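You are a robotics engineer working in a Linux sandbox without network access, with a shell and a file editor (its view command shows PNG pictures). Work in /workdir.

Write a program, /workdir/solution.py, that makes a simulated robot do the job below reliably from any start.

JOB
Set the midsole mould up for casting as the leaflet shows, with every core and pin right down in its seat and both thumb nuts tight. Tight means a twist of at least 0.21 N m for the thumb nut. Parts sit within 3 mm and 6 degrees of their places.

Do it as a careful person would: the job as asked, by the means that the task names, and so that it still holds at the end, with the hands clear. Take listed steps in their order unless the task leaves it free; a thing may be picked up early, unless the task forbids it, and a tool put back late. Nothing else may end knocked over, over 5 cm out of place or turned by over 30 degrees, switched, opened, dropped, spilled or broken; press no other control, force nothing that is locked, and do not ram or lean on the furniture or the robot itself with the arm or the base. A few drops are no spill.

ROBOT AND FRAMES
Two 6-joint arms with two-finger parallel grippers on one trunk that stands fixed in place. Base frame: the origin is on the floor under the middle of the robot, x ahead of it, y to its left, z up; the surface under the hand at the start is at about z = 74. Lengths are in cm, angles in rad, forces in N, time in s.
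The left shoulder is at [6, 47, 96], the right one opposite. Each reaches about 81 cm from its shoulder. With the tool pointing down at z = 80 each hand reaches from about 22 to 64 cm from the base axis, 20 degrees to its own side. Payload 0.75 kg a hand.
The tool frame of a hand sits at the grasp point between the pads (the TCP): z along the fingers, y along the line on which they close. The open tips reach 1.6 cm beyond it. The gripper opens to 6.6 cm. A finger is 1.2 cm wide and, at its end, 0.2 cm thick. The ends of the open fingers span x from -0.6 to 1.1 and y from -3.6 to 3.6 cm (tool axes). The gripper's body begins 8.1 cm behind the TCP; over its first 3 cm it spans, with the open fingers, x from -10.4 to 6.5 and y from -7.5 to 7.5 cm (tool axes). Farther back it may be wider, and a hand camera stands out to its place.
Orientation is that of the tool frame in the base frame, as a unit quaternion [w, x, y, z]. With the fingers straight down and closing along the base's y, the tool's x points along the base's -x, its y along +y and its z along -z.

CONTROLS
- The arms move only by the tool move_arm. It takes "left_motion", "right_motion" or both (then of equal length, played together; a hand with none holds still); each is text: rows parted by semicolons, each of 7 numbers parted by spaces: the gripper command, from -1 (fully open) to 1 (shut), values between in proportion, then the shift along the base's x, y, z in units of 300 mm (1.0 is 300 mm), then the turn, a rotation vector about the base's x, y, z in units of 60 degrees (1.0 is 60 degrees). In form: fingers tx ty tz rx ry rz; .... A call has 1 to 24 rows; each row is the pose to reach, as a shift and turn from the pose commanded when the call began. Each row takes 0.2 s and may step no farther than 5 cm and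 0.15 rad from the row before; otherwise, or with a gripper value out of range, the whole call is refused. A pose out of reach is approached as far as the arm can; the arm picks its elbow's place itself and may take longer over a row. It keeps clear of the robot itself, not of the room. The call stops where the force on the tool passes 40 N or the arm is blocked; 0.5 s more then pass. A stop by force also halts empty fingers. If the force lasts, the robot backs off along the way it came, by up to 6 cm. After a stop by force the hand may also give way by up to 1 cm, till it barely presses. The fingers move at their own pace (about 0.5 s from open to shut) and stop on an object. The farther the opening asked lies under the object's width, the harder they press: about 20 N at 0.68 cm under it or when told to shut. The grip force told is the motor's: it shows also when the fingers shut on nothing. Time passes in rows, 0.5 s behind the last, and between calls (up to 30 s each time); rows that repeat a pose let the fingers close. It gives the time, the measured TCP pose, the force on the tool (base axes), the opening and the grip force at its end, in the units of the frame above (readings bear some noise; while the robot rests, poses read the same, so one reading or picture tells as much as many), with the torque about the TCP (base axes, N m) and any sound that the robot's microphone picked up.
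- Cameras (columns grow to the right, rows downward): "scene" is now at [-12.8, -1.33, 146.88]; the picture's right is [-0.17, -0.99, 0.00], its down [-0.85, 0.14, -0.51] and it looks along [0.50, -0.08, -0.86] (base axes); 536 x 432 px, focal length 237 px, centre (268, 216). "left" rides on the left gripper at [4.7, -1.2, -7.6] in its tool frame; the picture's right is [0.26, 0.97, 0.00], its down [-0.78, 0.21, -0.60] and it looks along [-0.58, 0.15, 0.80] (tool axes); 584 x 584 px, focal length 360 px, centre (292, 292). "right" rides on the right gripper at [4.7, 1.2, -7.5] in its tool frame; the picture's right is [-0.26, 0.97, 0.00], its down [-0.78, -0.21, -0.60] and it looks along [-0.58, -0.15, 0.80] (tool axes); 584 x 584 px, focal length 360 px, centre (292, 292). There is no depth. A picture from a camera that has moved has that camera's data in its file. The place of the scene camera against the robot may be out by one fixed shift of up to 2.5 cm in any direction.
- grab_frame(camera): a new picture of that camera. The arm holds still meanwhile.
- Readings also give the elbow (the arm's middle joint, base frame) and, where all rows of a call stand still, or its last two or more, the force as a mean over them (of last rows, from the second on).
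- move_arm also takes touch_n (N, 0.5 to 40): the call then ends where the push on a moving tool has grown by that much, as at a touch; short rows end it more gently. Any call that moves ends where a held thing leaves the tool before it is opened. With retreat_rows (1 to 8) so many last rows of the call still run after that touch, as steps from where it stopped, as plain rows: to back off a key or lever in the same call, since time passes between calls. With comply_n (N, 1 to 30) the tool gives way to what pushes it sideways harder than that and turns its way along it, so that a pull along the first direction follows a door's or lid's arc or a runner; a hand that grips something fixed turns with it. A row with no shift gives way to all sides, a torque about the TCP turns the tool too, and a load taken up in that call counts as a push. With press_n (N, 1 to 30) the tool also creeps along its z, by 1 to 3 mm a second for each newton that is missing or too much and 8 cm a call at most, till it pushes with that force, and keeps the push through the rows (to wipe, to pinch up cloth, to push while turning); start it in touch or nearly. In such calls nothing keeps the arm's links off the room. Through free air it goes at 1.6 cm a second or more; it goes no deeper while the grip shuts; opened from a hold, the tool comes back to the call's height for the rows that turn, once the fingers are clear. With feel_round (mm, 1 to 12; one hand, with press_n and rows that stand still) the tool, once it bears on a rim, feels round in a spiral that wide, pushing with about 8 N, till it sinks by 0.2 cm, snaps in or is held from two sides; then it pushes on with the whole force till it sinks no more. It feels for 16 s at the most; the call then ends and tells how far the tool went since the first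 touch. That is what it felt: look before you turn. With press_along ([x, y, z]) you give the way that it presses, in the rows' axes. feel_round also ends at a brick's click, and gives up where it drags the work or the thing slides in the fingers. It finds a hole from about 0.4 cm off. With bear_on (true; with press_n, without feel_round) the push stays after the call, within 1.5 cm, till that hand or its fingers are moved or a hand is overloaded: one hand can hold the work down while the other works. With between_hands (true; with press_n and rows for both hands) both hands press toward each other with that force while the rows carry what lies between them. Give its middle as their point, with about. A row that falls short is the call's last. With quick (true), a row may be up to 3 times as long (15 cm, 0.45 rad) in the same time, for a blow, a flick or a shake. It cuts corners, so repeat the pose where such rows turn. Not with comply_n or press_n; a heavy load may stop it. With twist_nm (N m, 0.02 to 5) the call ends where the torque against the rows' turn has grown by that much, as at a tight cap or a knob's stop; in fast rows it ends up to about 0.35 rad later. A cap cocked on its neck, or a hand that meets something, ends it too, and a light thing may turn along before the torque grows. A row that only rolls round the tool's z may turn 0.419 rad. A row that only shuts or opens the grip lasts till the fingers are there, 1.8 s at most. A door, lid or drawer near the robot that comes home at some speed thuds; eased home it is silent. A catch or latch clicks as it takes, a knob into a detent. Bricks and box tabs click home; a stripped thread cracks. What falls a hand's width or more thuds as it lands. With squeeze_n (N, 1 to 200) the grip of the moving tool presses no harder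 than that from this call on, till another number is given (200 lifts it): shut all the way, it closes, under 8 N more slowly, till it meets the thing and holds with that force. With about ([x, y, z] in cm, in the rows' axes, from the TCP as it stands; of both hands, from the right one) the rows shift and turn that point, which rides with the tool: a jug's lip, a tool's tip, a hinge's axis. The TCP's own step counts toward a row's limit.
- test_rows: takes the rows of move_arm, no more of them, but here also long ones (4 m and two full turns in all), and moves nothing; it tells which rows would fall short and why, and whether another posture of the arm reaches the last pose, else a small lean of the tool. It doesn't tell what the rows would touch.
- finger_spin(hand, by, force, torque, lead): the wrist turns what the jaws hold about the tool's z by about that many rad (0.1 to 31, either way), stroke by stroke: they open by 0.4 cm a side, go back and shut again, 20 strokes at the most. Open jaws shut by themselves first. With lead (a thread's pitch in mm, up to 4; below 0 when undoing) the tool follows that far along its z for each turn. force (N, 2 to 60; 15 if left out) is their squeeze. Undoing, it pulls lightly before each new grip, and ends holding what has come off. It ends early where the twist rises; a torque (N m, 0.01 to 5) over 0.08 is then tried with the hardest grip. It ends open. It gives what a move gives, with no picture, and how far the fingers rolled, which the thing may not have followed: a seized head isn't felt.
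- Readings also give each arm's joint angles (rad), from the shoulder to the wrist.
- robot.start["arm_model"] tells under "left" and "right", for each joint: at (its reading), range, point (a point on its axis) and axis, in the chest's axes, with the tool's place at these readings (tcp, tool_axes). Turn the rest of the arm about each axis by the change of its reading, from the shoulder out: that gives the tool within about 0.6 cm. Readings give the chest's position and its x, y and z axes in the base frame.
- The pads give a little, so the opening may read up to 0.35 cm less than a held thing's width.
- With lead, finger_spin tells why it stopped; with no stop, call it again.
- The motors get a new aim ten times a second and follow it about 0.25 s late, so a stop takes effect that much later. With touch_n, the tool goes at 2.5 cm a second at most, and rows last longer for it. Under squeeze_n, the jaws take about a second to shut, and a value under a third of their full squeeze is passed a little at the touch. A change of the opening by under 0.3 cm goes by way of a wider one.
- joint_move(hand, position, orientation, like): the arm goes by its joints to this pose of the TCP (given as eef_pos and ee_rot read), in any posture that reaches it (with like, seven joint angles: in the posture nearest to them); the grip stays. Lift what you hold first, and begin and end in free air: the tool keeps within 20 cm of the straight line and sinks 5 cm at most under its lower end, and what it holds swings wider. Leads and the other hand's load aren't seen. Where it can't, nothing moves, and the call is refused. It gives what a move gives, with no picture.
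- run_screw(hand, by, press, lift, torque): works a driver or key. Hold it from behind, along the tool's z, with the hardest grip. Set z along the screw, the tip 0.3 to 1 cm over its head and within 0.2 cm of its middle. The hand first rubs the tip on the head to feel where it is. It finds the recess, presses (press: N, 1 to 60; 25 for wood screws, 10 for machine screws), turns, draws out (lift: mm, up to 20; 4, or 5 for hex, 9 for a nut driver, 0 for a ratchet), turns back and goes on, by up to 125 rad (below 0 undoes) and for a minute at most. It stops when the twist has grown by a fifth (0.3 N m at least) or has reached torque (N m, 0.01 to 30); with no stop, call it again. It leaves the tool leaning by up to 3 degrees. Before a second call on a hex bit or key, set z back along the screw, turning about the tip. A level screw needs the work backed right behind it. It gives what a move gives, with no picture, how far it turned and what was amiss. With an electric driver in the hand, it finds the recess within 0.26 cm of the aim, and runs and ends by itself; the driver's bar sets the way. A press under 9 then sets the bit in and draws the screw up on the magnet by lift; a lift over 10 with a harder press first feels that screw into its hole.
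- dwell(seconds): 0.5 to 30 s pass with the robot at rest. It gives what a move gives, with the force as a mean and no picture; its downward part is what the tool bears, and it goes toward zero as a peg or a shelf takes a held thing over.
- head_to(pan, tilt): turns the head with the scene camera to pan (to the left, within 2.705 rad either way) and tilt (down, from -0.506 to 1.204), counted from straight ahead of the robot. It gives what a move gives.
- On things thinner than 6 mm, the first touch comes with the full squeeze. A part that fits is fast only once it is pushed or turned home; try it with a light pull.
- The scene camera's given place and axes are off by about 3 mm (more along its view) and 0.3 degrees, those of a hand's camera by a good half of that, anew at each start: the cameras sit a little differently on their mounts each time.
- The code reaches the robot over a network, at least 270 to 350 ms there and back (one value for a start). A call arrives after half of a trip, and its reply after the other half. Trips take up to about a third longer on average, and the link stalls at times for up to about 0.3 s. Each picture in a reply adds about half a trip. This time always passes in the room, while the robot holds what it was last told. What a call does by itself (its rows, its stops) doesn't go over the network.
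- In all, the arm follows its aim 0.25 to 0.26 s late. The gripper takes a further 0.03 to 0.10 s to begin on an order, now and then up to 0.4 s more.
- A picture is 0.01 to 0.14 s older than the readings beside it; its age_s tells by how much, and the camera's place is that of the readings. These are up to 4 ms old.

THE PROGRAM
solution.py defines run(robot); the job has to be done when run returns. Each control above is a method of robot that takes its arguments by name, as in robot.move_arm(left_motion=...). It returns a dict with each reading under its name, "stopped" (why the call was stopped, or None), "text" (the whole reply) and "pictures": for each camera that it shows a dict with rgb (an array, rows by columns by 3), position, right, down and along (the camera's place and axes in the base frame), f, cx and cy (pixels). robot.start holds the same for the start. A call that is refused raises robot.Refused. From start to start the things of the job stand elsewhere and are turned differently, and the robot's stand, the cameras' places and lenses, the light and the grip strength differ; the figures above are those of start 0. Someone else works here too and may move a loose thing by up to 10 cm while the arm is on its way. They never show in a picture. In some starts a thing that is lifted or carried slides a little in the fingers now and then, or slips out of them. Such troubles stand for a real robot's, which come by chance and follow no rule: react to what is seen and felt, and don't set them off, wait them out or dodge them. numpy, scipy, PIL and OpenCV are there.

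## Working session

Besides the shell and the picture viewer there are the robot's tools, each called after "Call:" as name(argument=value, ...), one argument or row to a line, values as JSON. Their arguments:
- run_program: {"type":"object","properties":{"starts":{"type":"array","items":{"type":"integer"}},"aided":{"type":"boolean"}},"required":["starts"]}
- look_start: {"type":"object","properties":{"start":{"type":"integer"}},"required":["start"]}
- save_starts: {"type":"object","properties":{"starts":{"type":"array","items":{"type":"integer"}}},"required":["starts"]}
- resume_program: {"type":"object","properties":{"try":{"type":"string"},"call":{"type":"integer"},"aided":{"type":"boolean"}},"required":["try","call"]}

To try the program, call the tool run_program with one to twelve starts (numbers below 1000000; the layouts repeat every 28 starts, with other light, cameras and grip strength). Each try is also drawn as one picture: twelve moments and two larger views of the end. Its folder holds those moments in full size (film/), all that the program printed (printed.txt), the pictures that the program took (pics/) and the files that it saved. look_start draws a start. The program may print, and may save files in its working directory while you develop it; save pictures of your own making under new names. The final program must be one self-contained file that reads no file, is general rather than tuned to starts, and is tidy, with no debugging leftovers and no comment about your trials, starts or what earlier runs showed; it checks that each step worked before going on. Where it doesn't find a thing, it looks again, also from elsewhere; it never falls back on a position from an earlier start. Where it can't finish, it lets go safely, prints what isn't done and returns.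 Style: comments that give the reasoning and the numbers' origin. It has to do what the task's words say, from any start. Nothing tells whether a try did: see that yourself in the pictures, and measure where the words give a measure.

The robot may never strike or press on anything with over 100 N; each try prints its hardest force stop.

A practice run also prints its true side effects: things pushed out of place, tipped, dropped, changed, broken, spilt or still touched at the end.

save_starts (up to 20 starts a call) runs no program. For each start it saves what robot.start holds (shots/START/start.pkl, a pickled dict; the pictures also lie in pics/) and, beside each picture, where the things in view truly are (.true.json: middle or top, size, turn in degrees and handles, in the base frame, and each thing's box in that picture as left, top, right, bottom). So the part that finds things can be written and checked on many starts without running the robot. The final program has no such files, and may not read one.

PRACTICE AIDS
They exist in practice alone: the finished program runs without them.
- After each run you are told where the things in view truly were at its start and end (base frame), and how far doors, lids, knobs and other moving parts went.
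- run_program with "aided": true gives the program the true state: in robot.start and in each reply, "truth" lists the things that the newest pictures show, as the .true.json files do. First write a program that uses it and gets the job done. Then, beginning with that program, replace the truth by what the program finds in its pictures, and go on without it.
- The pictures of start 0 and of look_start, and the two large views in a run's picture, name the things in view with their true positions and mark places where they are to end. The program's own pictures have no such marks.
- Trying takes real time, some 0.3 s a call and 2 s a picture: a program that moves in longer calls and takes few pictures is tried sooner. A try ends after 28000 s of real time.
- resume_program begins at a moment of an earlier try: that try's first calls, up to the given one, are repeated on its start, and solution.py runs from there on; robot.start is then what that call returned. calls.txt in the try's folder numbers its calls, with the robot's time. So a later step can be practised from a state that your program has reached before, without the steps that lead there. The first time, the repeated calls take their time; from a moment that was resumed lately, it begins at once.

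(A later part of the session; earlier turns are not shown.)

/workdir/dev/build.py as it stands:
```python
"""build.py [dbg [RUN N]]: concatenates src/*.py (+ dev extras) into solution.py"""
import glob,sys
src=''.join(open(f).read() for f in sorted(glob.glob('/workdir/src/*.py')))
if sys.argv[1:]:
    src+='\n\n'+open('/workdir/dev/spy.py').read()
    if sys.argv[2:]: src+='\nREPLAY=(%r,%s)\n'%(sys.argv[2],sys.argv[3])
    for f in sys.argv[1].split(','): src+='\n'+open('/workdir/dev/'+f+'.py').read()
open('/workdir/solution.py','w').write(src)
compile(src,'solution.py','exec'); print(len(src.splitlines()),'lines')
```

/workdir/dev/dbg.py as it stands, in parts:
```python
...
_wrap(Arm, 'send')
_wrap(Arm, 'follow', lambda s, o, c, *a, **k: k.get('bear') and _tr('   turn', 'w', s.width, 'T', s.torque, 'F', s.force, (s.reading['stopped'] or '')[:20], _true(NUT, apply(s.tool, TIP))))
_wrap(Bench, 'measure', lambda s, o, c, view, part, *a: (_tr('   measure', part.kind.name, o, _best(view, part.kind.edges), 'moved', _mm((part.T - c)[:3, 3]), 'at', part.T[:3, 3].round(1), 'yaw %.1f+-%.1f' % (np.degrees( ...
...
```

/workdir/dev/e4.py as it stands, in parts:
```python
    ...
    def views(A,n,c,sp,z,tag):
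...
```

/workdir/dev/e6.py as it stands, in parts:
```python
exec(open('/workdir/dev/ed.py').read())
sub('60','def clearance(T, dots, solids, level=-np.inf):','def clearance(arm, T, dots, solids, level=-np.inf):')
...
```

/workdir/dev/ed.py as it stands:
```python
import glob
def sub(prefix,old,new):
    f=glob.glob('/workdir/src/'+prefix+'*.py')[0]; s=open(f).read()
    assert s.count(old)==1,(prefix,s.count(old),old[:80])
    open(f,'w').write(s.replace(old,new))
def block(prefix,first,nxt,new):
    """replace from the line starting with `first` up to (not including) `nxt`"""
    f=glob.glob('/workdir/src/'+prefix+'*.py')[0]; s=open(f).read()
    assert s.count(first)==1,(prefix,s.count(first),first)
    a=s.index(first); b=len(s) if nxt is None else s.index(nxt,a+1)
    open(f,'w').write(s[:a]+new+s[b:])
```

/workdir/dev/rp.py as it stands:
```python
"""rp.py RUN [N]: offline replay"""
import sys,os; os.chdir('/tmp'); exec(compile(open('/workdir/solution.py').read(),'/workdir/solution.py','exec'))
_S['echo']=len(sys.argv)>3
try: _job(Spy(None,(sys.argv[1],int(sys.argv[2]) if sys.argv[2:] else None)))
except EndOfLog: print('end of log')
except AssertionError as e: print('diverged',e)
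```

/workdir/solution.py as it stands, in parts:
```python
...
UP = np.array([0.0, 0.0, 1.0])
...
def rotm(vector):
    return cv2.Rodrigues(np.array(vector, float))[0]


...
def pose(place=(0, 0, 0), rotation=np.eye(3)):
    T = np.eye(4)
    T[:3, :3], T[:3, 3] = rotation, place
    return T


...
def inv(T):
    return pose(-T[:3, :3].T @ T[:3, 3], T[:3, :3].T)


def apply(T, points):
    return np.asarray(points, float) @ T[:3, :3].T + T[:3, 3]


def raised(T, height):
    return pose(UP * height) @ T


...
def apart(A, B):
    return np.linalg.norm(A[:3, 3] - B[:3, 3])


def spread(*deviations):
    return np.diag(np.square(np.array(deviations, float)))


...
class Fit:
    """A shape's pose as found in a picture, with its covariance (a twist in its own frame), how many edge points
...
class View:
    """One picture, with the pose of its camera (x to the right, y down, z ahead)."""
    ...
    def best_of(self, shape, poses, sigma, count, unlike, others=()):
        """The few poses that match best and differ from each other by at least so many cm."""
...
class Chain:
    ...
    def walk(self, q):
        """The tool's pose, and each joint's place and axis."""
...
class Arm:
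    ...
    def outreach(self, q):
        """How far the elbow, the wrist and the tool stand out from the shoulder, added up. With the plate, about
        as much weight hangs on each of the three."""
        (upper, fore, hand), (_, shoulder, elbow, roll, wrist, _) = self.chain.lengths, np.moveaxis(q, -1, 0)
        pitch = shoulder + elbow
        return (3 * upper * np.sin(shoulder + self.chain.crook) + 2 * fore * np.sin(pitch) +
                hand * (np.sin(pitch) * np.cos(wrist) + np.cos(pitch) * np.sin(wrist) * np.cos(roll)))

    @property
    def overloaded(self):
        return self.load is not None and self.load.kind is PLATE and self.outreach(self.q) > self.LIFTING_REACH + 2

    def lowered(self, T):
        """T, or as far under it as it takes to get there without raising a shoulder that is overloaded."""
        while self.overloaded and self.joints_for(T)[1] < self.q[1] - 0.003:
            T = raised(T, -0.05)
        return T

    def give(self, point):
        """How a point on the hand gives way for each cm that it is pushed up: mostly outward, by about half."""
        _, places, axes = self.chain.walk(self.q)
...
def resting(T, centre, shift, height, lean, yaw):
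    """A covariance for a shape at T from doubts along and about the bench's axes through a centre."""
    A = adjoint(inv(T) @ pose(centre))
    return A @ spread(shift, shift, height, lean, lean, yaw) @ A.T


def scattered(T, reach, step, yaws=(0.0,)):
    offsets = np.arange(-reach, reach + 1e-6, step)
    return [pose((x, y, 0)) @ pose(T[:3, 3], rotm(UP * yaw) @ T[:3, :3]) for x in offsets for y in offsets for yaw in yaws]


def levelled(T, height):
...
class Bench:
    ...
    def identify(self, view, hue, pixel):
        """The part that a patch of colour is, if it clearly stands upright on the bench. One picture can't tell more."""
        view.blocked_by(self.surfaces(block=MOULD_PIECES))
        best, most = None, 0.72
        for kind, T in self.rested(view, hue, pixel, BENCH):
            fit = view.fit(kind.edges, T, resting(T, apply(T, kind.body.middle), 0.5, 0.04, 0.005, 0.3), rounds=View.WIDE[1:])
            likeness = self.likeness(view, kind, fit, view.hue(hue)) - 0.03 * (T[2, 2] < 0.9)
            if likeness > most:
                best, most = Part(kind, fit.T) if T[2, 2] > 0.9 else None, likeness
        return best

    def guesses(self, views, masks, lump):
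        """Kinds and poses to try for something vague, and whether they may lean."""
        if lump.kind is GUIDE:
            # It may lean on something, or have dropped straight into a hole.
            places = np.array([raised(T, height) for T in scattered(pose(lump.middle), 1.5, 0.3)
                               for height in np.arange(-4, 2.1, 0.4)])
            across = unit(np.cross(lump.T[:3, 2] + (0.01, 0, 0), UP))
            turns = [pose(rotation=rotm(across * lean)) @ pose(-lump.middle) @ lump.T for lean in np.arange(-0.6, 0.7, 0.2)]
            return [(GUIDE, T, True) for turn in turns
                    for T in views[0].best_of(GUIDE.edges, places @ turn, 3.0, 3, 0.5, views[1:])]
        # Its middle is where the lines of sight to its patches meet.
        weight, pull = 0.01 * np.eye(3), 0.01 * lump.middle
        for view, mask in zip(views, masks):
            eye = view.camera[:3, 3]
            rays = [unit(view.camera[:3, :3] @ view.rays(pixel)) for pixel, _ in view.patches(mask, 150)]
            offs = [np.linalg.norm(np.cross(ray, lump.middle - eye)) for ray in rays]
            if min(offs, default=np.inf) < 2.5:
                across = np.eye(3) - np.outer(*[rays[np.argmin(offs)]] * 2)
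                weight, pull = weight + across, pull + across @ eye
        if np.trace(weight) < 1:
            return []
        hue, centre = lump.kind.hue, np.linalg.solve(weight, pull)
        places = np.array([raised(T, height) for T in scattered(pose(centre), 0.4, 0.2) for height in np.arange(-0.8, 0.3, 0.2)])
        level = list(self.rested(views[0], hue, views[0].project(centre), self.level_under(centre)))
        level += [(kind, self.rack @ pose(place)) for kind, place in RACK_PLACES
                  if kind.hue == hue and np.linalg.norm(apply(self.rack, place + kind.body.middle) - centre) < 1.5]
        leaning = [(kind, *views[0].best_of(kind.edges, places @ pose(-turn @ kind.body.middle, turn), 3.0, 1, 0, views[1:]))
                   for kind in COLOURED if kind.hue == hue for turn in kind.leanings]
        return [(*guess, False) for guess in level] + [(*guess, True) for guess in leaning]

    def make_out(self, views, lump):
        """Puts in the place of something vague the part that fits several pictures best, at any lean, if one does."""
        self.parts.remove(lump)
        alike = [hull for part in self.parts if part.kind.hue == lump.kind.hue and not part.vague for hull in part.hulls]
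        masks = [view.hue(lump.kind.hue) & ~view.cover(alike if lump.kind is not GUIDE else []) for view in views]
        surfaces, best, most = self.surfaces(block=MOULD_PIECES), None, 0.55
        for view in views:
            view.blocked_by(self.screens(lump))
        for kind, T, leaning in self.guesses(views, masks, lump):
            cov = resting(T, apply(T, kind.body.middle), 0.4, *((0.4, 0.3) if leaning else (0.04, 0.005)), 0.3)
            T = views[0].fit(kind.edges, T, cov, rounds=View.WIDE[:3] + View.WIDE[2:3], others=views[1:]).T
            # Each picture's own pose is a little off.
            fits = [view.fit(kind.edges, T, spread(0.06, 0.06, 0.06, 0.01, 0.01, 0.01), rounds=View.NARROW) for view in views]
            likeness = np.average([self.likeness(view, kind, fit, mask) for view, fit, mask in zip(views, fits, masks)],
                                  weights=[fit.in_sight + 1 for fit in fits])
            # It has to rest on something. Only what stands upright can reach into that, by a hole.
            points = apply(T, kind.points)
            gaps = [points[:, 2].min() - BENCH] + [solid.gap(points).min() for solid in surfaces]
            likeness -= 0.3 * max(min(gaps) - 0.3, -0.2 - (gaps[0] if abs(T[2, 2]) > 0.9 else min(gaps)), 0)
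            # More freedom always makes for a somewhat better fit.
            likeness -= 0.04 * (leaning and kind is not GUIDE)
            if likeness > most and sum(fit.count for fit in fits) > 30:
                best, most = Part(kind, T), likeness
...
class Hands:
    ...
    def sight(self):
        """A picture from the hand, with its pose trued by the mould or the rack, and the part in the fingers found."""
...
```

```bash
cd /workdir && cat src/30_vision.py
```

```text
# ---------------------------------------------------------------- fitting shapes to pictures

class Fit:
    """A shape's pose as found in a picture, with its covariance (a twist in its own frame), how many edge points
    were matched, and how many were in sight. The score tells rival fits apart."""

    def __init__(self, T, cov, count=0.0, in_sight=0.0, score=0.0, info=None):
        self.T, self.cov, self.count, self.in_sight, self.score, self.info = T, cov, count, in_sight, score, info
        self.share = count / max(in_sight, 1.0)


class View:
    """One picture, with the pose of its camera (x to the right, y down, z ahead)."""

    CELL = 3                # px; coarseness of the map of what stands in the way
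    NARROW = ((4, 1.0), (2.5, 0.9), (2.5, 0.9))          # rounds of (search reach, blur), px
    WIDE = ((14, 2.5), (8, 1.8), (5, 1.2)) + NARROW[1:]

    def __init__(self, picture):
        self.rgb = picture["rgb"].astype(np.float32)
        self.f = picture["f"]
        self.centre = np.array([picture["cx"], picture["cy"]]) - 0.5
        self.size = np.array(self.rgb.shape[1::-1])
        axes = np.array([picture["right"], picture["down"], picture["along"]]).T
        self.camera = pose(picture["position"], Rotation.from_matrix(axes).as_matrix())
        self.blurs, self.hues = {}, None
        u, v = np.meshgrid(*(np.arange(1, n + 1, self.CELL) for n in self.size))
        self.cells = self.rays(np.dstack([u, v]))
        self.hand = np.full(u.shape, 1e3, np.float32)
        self.depth = self.hand

    def rays(self, pixels):
        flat = (pixels - self.centre) / self.f
        return np.concatenate([flat, np.ones(flat.shape[:-1] + (1,))], -1)

    def pixels(self, points):
        """Where points given in the camera's frame show."""
        return points[..., :2] / np.maximum(points[..., 2:], 0.5) * self.f + self.centre

    def project(self, points):
        return self.pixels(apply(inv(self.camera), points))

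    def on_level(self, pixels, height):
        rays = self.rays(np.asarray(pixels, float)) @ self.camera[:3, :3].T
        return self.camera[:3, 3] + rays * (height - self.camera[2, 3]) / np.minimum(rays[..., 2:], -1e-3)

    def inside(self, pixels, border=4):
        return ((pixels > border) & (pixels < self.size - 1 - border)).all(-1)

    def depth_of(self, solids):
        """The depth at which the solids begin, cell by cell and widened by one cell."""
        depth = np.full(self.hand.shape, 1e3, np.float32)
        for solid in solids:
            solid = solid.at(inv(self.camera))
            window = np.s_[:, :]
            if solid.points[:, 2].max() < 0.5:
                continue
            if solid.points[:, 2].min() > 0.5:
                cells = self.pixels(solid.points) / self.CELL
                low, high = np.maximum(cells.min(0), 0).astype(int), np.maximum(cells.max(0) + 2, 0).astype(int)
                window = np.s_[low[1]:high[1], low[0]:high[0]]
            if depth[window].size:
                depth[window] = np.minimum(depth[window], solid.hit(np.zeros(3), self.cells[window]))
        return cv2.erode(depth, np.ones((3, 3)))

    def blocked_by(self, solids):
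        """Names what may stand in front of the shapes looked for next, besides the hand."""
        self.depth = np.minimum(self.hand, self.depth_of(solids))

    def in_sight(self, pixels, depth):
        cell = np.clip(pixels / self.CELL, 0, np.array(self.depth.shape[::-1]) - 1).astype(int)
        return self.depth[cell[..., 1], cell[..., 0]] > depth - 0.1

    def blurred(self, sigma):
        if sigma not in self.blurs:
            self.blurs[sigma] = cv2.GaussianBlur(self.rgb, (0, 0), sigma)
        return self.blurs[sigma]

    def colours(self, pixels, sigma):
        return cv2.remap(self.blurred(sigma), pixels.astype(np.float32), None, cv2.INTER_LINEAR,
                         borderMode=cv2.BORDER_REPLICATE)

    def lay(self, M, table):
        """Pixels, unit normals (toward the stronger side) and depths of the edges of a shape at M in the camera."""
        points = apply(M, table[:, :3])
        pixels = self.pixels(points)
        along, toward = (self.pixels(points + 0.01 * table[:, k:k + 3] @ M[:3, :3].T) - pixels for k in (3, 6))
        normals = unit(np.c_[-along[:, 1], along[:, 0]])
        return pixels, normals * np.sign((toward * normals).sum(1))[:, None], points[:, 2]

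    def seek(self, table, pixels, normals, depth, reach, sigma):
        """Searches across each edge for a step of its colour. Gives the step's distance and its contrast."""
        pitch = max(0.5, sigma / 2)
        count = int(reach / pitch) + 2
        offsets = np.arange(-count, count + 1) * pitch
        track = pixels[:, None] + offsets[:, None] * normals[:, None]
        beside = 1.5 * max(sigma, 1) * np.c_[-normals[:, 1], normals[:, 0]][:, None]
        rgb = sum(self.colours(track + k * beside, sigma) for k in (-1, 0, 1)) / 3
        level = np.einsum("nkc,nc->nk", rgb, table[:, 9:12])
        rise = (level[:, 2:] - level[:, :-2]) * (sigma + 0.6) / (2 * pitch)
        rise = np.where(table[:, 13:] > 0, np.abs(rise), rise)
        # A step counts against the brightness around it, so that dim pictures do as well as bright ones.
        contrast = rise / (rgb[:, 1:-1].mean(-1) + 25)
        peak = np.zeros(rise.shape, bool)
        peak[:, 1:-1] = (rise[:, 1:-1] >= rise[:, :-2]) & (rise[:, 1:-1] > rise[:, 2:])
        contrast = np.maximum(contrast, 0) * (peak & self.in_sight(track[:, 1:-1], depth[:, None]))
        offsets = offsets[1:-1]
        liking = contrast / (contrast + 0.06) * np.exp(-0.5 * (offsets / (0.8 * reach)) ** 2)
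        rows, best = np.arange(len(table)), np.clip(liking.argmax(1), 1, len(offsets) - 2)
        before, top, after = (rise[rows, best + k] for k in (-1, 0, 1))
        fraction = np.clip(0.5 * (before - after) / np.minimum(before - 2 * top + after, -1e-6), -0.5, 0.5)
        # Mere shading rises just as much some pixels to either side.
        shading = np.minimum(*(rise[rows, np.clip(best + k, 0, len(offsets) - 1)] for k in (-5, 5)))
        sharp = np.clip(1 - shading / np.maximum(top, 1e-6), 0, 1)
        return offsets[best] + pitch * fraction, contrast[rows, best] * sharp

    def sightings(self, shape, T, reach, sigma):
        """The edge points of a shape at T that are in sight: their table, and in the picture their normals, where
        they were found and with what contrast."""
        M = inv(self.camera) @ T
        table = shape(inv(M)[:3, 3])
        pixels, normals, depth = self.lay(M, table)
        seen = (depth > 2) & self.inside(pixels) & self.in_sight(pixels, depth)
        if seen.sum() < 10:
            return []
        offset, contrast = self.seek(table[seen], pixels[seen], normals[seen], depth[seen], reach, sigma)
        return [(self, table[seen], normals[seen], pixels[seen] + offset[:, None] * normals[seen], contrast)]

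    def misses(self, T, table, normals, found):
        """How far edge points were found from where they would show at T, and how a twist of T changes that."""
        M = inv(self.camera) @ T
        points = apply(M, table[:, :3])
        slope = np.c_[normals, -(normals * points[:, :2]).sum(1) / points[:, 2]] * self.f / points[:, 2:] @ M[:3, :3]
        return np.c_[((found - self.pixels(points)) * normals).sum(1), slope, np.cross(table[:, :3], slope)]

    def fit(self, shape, expected, cov, start=None, rounds=WIDE, others=()):
        """Moves a shape until its edges lie on those of this picture and of any others. shape(eye) gives its edges
        as seen from a place in its own frame; expected and cov say what is known of its pose beforehand."""
        T, prior = expected if start is None else start, np.linalg.inv(cov)
        for reach, sigma in rounds:
            seen = [sighting for view in (self, *others) for sighting in view.sightings(shape, T, reach, sigma)]
            if not seen:
                return Fit(T, cov)
            weights = np.concatenate([table[:, 12] for _, table, *_ in seen])
            contrast = np.concatenate([contrast for *_, contrast in seen])
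            # Grain alone makes contrasts of about 0.008.
            strength, scale = np.clip((contrast - 0.008) / 0.05, 0, 1) * weights, max(0.7, reach / 4)
            for _ in range(5):
                rows = np.vstack([view.misses(T, *points) for view, *points, _ in seen])
                miss, jacobian = rows[:, 0], rows[:, 1:]
                # Neighbouring points err alike, so each counts as if it were twice as noisy as the scale.
                weight = strength / (1 + (miss / scale) ** 2) ** 2 / (2 * scale) ** 2
                info = jacobian.T @ (jacobian * weight[:, None])
                pull = jacobian.T @ (weight * miss) - prior @ untwist(inv(expected) @ T)
                T = T @ twist(np.linalg.solve(info + prior, pull))
        matched = np.abs(miss) < 1.3
        return Fit(T, np.linalg.inv(info + prior), strength @ matched, weights.sum(),
                   (matched * contrast / (contrast + 0.1) - 0.2) @ weights, info)

    def match(self, table, poses, sigma):
        """How well the edges lie on steps of their colour, for each of many poses."""
        M = inv(self.camera) @ poses
        points = np.einsum("kij,nj->kni", M[:, :3, :3], table[:, :3]) + M[:, None, :3, 3]
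        pixels = self.pixels(points)
        along, toward = (self.pixels(points + 0.01 * np.einsum("kij,nj->kni", M[:, :3, :3], table[:, k:k + 3]))
                         - pixels for k in (3, 6))
        normals = unit(np.dstack([-along[..., 1], along[..., 0]]))
        normals *= np.sign((toward * normals).sum(-1))[..., None] * sigma
        strong, weak = self.colours(pixels + normals, sigma), self.colours(pixels - normals, sigma)
        rise = ((strong - weak) * table[:, 9:12]).sum(-1) / ((strong + weak).mean(-1) / 2 + 25)
        rise = np.where(table[:, 13] > 0, np.abs(rise), rise)
        seen = self.inside(pixels) & self.in_sight(pixels, points[..., 2])
        return (rise / (np.abs(rise) + 0.15) * seen) @ table[:, 12] / table[:, 12].sum()

    def best_of(self, shape, poses, sigma, count, unlike, others=()):
        """The few poses that match best and differ from each other by at least so many cm."""
        poses, score = np.array(poses), 0.0
        for view in (self, *others):
            table = shape(apply(inv(poses[len(poses) // 2]), view.camera[:3, 3]))
            table = table[::max(1, len(table) // 160)]
            score += np.concatenate([view.match(table, poses[k:k + 1000], sigma) for k in range(0, len(poses), 1000)])
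        corners = np.einsum("kij,nj->kni", poses[:, :3, :3], table[::8, :3]) + poses[:, None, :3, 3]
        chosen = []
        for _ in range(count):
            best = score.argmax()
            chosen.append(poses[best])
            score = np.where(np.linalg.norm(corners - corners[best], axis=-1).max(1) < unlike, -1, score)
        return chosen

    def best_fit(self, shape, expected, cov, starts, rounds=WIDE):
        return max((self.fit(shape, expected, cov, start, rounds) for start in starts), key=lambda fit: fit.score)

    def find(self, shape, expected, cov, swing):
        """As fit, for a shape that may show up to swing (rad) away from where it is expected."""
        steps = np.arange(-swing, swing + 1e-6, 0.014)
        turns = [(a, b, c) for a in steps for b in steps for c in np.arange(-0.08, 0.09, 0.04)]
        poses = np.tile(np.eye(4), (len(turns), 1, 1))
        poses[:, :3, :3] = Rotation.from_rotvec(turns).as_matrix()
        poses = self.camera @ poses @ inv(self.camera) @ expected
        return self.best_fit(shape, expected, cov, [expected] + self.best_of(shape, poses, 3.5, 6, 1.0))

    def in_fingers(self, kind, tool, gripped):
        """Fits the part in the fingers, and tells whether it has slid between the pads. Where it was gripped is
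        known better than one picture can tell, so that is given up only for a clearly better fit."""
        pivot = pose(TIP - 0.4 * UP)
        expected, A = tool @ gripped, adjoint(inv(gripped) @ pivot)
        fit = self.fit(kind.edges, expected, A @ spread(0.08, 0.05, 0.08, 0.01, 0.015, 0.02) @ A.T, rounds=self.WIDE[1:])
        steps = np.arange(-0.96, 1.0, 0.12)
        shifts = np.array([pose((x, 0, z)) for x in steps for z in steps])
        leans = np.array([pivot @ twist((0, 0, 0, 0, lean, 0)) @ inv(pivot) for lean in np.arange(-0.48, 0.5, 0.12)])
        poses = (tool @ shifts[:, None] @ leans @ gripped).reshape(-1, 4, 4)
        blur, rounds = (3.0, self.WIDE) if kind is PLATE else (1.0, self.WIDE[2:])
        slid = self.best_fit(kind.edges, expected, A @ spread(0.4, 0.06, 0.4, 0.015, 0.15, 0.03) @ A.T,
                             [expected] + self.best_of(kind.edges, poses, blur, 8, 0.15), rounds)
        return (slid, True) if slid.score > fit.score + 0.06 * fit.in_sight + 1 else (fit, False)

    def oval_yaw(self, kind, T):
        """The turn of an upright oval core; None if too little of it shows. Its length and width differ by only a
        millimetre, and its walls mirror the bench, so this goes by the rim of its top face alone. The rim is found
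        in linear light, where blur doesn't shift it, and not where the chamfer shows under 3 px wide."""
        light = cv2.GaussianBlur((self.rgb / 255) ** 2.2, (0, 0), 0.6)
        table = ring(0, 0, kind.height, *kind.rim[:, :2].max(0), 120)
        offsets, rows = np.arange(-3.5, 3.51, 0.25), np.arange(len(table))
        for reach in (2.0, 1.5, 1.2):
            M, rim = inv(self.camera) @ T, table[:, :3]
            pixels, normals, depth = self.lay(M, table)

            def shown(shift):
                return ((self.pixels(apply(M, rim + shift)) - pixels) * normals).sum(1)

            track, beside = pixels[:, None] + offsets[:, None] * normals[:, None], normals[:, None, ::-1] * (-1, 1)
            profile = sum(cv2.remap(light, np.float32(track + k * beside), None, cv2.INTER_CUBIC) for k in (-1, 0, 1)) / 3
            step = profile[:, 20:25].mean(1) - profile[:, 4:9].mean(1)
            rise = ((profile[:, 2:] - profile[:, :-2]) * unit(step)[:, None]).sum(-1)
            best = np.clip((rise * (np.abs(offsets[1:-1]) <= reach)).argmax(1), 1, len(offsets) - 4)
            before, top, after = (rise[rows, best + k] for k in (-1, 0, 1))
            miss = offsets[best + 1] + 0.25 * np.clip(0.5 * (before - after) / np.minimum(before - 2 * top + after, -1e-9),
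                                                      -0.5, 0.5)
            contrast = np.linalg.norm(step, axis=1) / (profile.mean((1, 2)) + 0.006)
            chamfer, seen = shown(0.11 * table[:, 6:9] - 0.23 * UP), self.inside(pixels) & self.in_sight(pixels, depth)
            if seen.mean() < 0.85:
                return None
            strength = (seen * (top >= np.maximum(before, after)) * contrast ** 2 / (contrast ** 2 + 1.5) *
                        np.where((chamfer < 0) | (chamfer > 3), 1.0, 0.03))
            # The unknowns: shifts in x and y, the turn, the size, and a slight stretch along the line of sight.
            flat, ahead = rim * (1, 1, 0), unit(inv(M)[:3, 3] * (1, 1, 0))
            motions = [*np.eye(3)[:2], np.cross(UP, flat), flat, np.outer(flat @ ahead, ahead)]
            jacobian, x = np.column_stack([100 * shown(0.01 * motion) for motion in motions]), np.zeros(5)
            for _ in range(6):
                weight = 4 * strength / (1 + ((miss - jacobian @ x) / 0.35) ** 2)
                info = jacobian.T @ (jacobian * weight[:, None]) + np.linalg.inv(spread(0.3, 0.3, 1.0, 0.02, 0.002))
                x = np.linalg.solve(info, jacobian.T @ (weight * miss))
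            T = T @ upright((x[0], x[1], 0), x[2])
            table[:, :2] *= 1 + x[3]
        return yaw_of(T)

    # ---- colours

    def hue(self, name):
        """The pixels whose hue is nearest to the one named. Those that are nearly black have none, nor has the grey of
        the rack and the mould's base, which is far darker than the bench."""
        if self.hues is None:
            light = np.log(self.blurred(0.9) + 6)
            ratios = light[..., None, ::2] - light[..., None, 1:2]
            self.hues = np.square(ratios - np.float32(list(HUES.values()))).sum(-1).argmin(-1)
            self.hues[light.max(-1) < np.log(32)] = -1
            light, bench = light.mean(-1), self.hue("bench")
            self.hues[self.hue("steel") & (light < light[bench].sum() / (bench.sum() + 1) - 0.5)] = -1
        return self.hues == list(HUES).index(name)

    def patches(self, mask, least=4):
        """The middle and the area (px) of each connected piece of a mask."""
        _, _, stats, middles = cv2.connectedComponentsWithStats(mask.astype(np.uint8))
        return [(middle, area) for middle, area in zip(middles[1:], stats[1:, cv2.CC_STAT_AREA]) if area >= least]

    def cover(self, solids):
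        """The pixels that the solids take up."""
        mask = np.zeros(self.rgb.shape[:2], np.uint8)
        for solid in solids:
            points = apply(inv(self.camera), solid.points)
            if points[:, 2].min() > 0.5:
                cv2.fillConvexPoly(mask, cv2.convexHull((8 * self.pixels(points)).astype(np.int32)), 1, shift=3)
        return mask > 0

    # ---- the whole bench, from above

    GRID = np.dstack(np.meshgrid(np.arange(10, 95, 0.4), np.arange(-75, 75, 0.4)))

    def from_above(self, image, height):
        pixels = self.project(np.dstack([self.GRID, np.full(self.GRID.shape[:2], height)]))
        return cv2.remap(image, pixels.astype(np.float32), None, cv2.INTER_LINEAR, borderMode=cv2.BORDER_REPLICATE)

    def search(self, shape, level, height, count=12):
        """Likely poses of a shape whose frame lies at this height, from its edges at the given level in that frame.
        They are laid over the view from above in all places and at all turns."""
        table = shape(np.array([0, 0, 1e3]))
        table = table[np.abs(table[:, 2] - level) < 0.01]
        light = np.log(self.from_above(self.blurred(0.8) @ np.float32(GREY), height + level) + 20)
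        slopes = np.dstack(np.gradient(cv2.GaussianBlur(light, (0, 0), 1.0))[::-1])
        slopes /= np.linalg.norm(slopes, axis=-1, keepdims=True) + 0.04
        yaws, scores = np.arange(0, 2 * np.pi, np.pi / 45), []
        for yaw in yaws:
            turned, kernel = edges_at(upright((0, 0, 0), yaw), table), np.zeros((121, 121, 2), np.float32)
            x, y = (turned[:, :2] / 0.4 + 60.5).astype(int).T
            np.add.at(kernel, (y, x), unit(turned[:, 6:8]))
            scores.append(sum(cv2.filter2D(slopes[..., k], -1, kernel[..., k]) for k in (0, 1)))
        scores, poses = np.array(scores), []
        best, turn = scores.max(0), scores.argmax(0)
        for _ in range(count):
            cell = np.unravel_index(best.argmax(), best.shape)
            poses.append(upright((*self.GRID[cell], height), yaws[turn[cell]]))
            best[np.linalg.norm(self.GRID - self.GRID[cell], axis=-1) < 3] = -np.inf
        return poses
```

```bash
cd /workdir && cat > dev/e7.py <<'E'
exec(open('/workdir/dev/ed.py').read())
sub('30','''        fit = self.fit(kind.edges, expected, A @ spread(0.08, 0.05, 0.08, 0.01, 0.015, 0.02) @ A.T, rounds=self.WIDE[1:])
''','''        firm = A @ spread(0.08, 0.05, 0.08, 0.01, 0.015, 0.02) @ A.T
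        fit = self.fit(kind.edges, expected, firm, rounds=self.WIDE[1:])
''')
sub('30','''            profile = sum(cv2.remap(light, np.float32(track + k * beside), None, cv2.INTER_CUBIC) for k in (-1, 0, 1)) / 3
''','''            profile = sum(cv2.remap(light, np.float32(track + k * beside), None, cv2.INTER_CUBIC)
                          for k in (-1, 0, 1)) / 3
''')
sub('30','''            miss = offsets[best + 1] + 0.25 * np.clip(0.5 * (before - after) / np.minimum(before - 2 * top + after, -1e-9),
                                                      -0.5, 0.5)
''','''            fraction = np.clip(0.5 * (before - after) / np.minimum(before - 2 * top + after, -1e-9), -0.5, 0.5)
            miss = offsets[best + 1] + 0.25 * fraction
''')
sub('50','''    return [pose((x, y, 0)) @ pose(T[:3, 3], rotm(UP * yaw) @ T[:3, :3]) for x in offsets for y in offsets for yaw in yaws]
''','''    return [pose((x, y, 0)) @ pose(T[:3, 3], rotm(UP * yaw) @ T[:3, :3])
            for x in offsets for y in offsets for yaw in yaws]
''')
sub('50','''"""The part that a patch of colour is, if it clearly stands upright on the bench. One picture can't tell more."""''',
'''"""The part that a patch of colour is, if it clearly stands upright on the bench. One picture can't tell
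        more."""''')
sub('50','''            fit = view.fit(kind.edges, T, resting(T, apply(T, kind.body.middle), 0.5, 0.04, 0.005, 0.3), rounds=View.WIDE[1:])
''','''            cov = resting(T, apply(T, kind.body.middle), 0.5, 0.04, 0.005, 0.3)
            fit = view.fit(kind.edges, T, cov, rounds=View.WIDE[1:])
''')
sub('50','''            turns = [pose(rotation=rotm(across * lean)) @ pose(-lump.middle) @ lump.T for lean in np.arange(-0.6, 0.7, 0.2)]
''','''            turns = [pose(rotation=rotm(across * lean)) @ pose(-lump.middle) @ lump.T
                     for lean in np.arange(-0.6, 0.7, 0.2)]
''')
sub('50','''        places = np.array([raised(T, height) for T in scattered(pose(centre), 0.4, 0.2) for height in np.arange(-0.8, 0.3, 0.2)])
''','''        places = np.array([raised(T, height) for T in scattered(pose(centre), 0.4, 0.2)
                           for height in np.arange(-0.8, 0.3, 0.2)])
''')
sub('50','''        leaning = [(kind, *views[0].best_of(kind.edges, places @ pose(-turn @ kind.body.middle, turn), 3.0, 1, 0, views[1:]))
''','''        leaning = [(kind, *views[0].best_of(kind.edges, places @ pose(-turn @ kind.body.middle, turn), 3.0, 1, 0,
                                            views[1:]))
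''')
sub('50','''        alike = [hull for part in self.parts if part.kind.hue == lump.kind.hue and not part.vague for hull in part.hulls]
''','''        alike = [hull for part in self.parts if part.kind.hue == lump.kind.hue and not part.vague
                 for hull in part.hulls]
''')
sub('50','''            fits = [view.fit(kind.edges, T, spread(0.06, 0.06, 0.06, 0.01, 0.01, 0.01), rounds=View.NARROW) for view in views]
''','''            fits = [view.fit(kind.edges, T, spread(0.06, 0.06, 0.06, 0.01, 0.01, 0.01), rounds=View.NARROW)
                    for view in views]
''')
E
python3 dev/e7.py; awk 'length > 120 {print FILENAME": "FNR": "length}' src/*.py; python3 dev/build.py; cat > dev/unused.py <<'E'
import ast,collections
s=open('/workdir/solution.py').read(); t=ast.parse(s)
load=collections.Counter(); store={}
for n in ast.walk(t):
    if isinstance(n,ast.Name): (load.update([n.id]) if isinstance(n.ctx,ast.Load) else store.setdefault(n.id,n.lineno))
    elif isinstance(n,ast.Attribute): (load.update([n.attr]) if isinstance(n.ctx,ast.Load) else store.setdefault(n.attr,n.lineno))
    elif isinstance(n,(ast.FunctionDef,ast.ClassDef)): store.setdefault(n.name,n.lineno)
    elif isinstance(n,ast.alias): store.setdefault(n.asname or n.name,0)
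print([(k,l) for k,l in store.items() if not load[k]])
import builtins
args={a.arg for n in ast.walk(t) if isinstance(n,ast.arguments) for a in n.args+n.kwonlyargs+[x for x in(n.vararg,n.kwarg) if x]}
print('undefined',[n.id for n in ast.walk(t) if isinstance(n,ast.Name) and n.id not in store and n.id not in args and not hasattr(builtins,n.id) and n.id!='setback'])
for f in ast.walk(t):
    if isinstance(f,ast.FunctionDef):
        L={n.id for n in ast.walk(f) if isinstance(n,ast.Name) and isinstance(n.ctx,ast.Load)}
        S={n.id for n in ast.walk(f) if isinstance(n,ast.Name) and isinstance(n.ctx,ast.Store)}|{a.arg for a in f.args.args}
        if S-L-{'_','self'}: print(f.name,S-L-{'_','self'})
E
python3 dev/unused.py; grep -n "\.cov\b" solution.py; grep -n -i -E "start [0-9]|trial|earlier|run[s]? show|debug|practice" solution.py
```

```text
2497 lines
[('torque', 963), ('_', 673)]
undefined []
497:        self.T, self.cov, self.count, self.in_sight, self.score, self.info = T, cov, count, in_sight, score, info
```

```bash
cd /workdir && cat > dev/e8.py <<'E'
exec(open('/workdir/dev/ed.py').read())
sub('40','''    @property
    def torque(self):
        return np.array(self.reading[self.side + "_ft_torque"])

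''','')
sub('30','''    """A shape's pose as found in a picture, with its covariance (a twist in its own frame), how many edge points
    were matched, and how many were in sight. The score tells rival fits apart."""

    def __init__(self, T, cov, count=0.0, in_sight=0.0, score=0.0, info=None):
        self.T, self.cov, self.count, self.in_sight, self.score, self.info = T, cov, count, in_sight, score, info
''','''    """A shape's pose as found in a picture, how many edge points were matched, and how many were in sight. The score
    tells rival fits apart; info is what the picture tells of a twist in the shape's frame (an inverse covariance)."""

    def __init__(self, T, count=0.0, in_sight=0.0, score=0.0, info=None):
        self.T, self.count, self.in_sight, self.score, self.info = T, count, in_sight, score, info
''')
sub('30','return Fit(T, cov)','return Fit(T)')
sub('30','''        return Fit(T, np.linalg.inv(info + prior), strength @ matched, weights.sum(),
                   (matched * contrast / (contrast + 0.1) - 0.2) @ weights, info)
''','''        score = (matched * contrast / (contrast + 0.1) - 0.2) @ weights
        return Fit(T, strength @ matched, weights.sum(), score, info)
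''')
E
python3 dev/e8.py; sed -i "s/'T', s.torque,/'T', s.reading[s.side + '_ft_torque'],/" dev/dbg.py; python3 dev/build.py; python3 dev/unused.py; grep -n "Fit(" solution.py; python3 dev/build.py dbg; time python3 dev/rp.py 032_start57
```

```text
2493 lines
[('_', 673)]
undefined []
632:                return Fit(T)
647:        return Fit(T, strength @ matched, weights.sum(), score, info)
2620 lines
calls 67 cpu 21 setbacks 0
diverged (67, 'grab_frame', 'move_arm')
real	0m21.801s
user	0m21.720s
sys	0m0.341s
```

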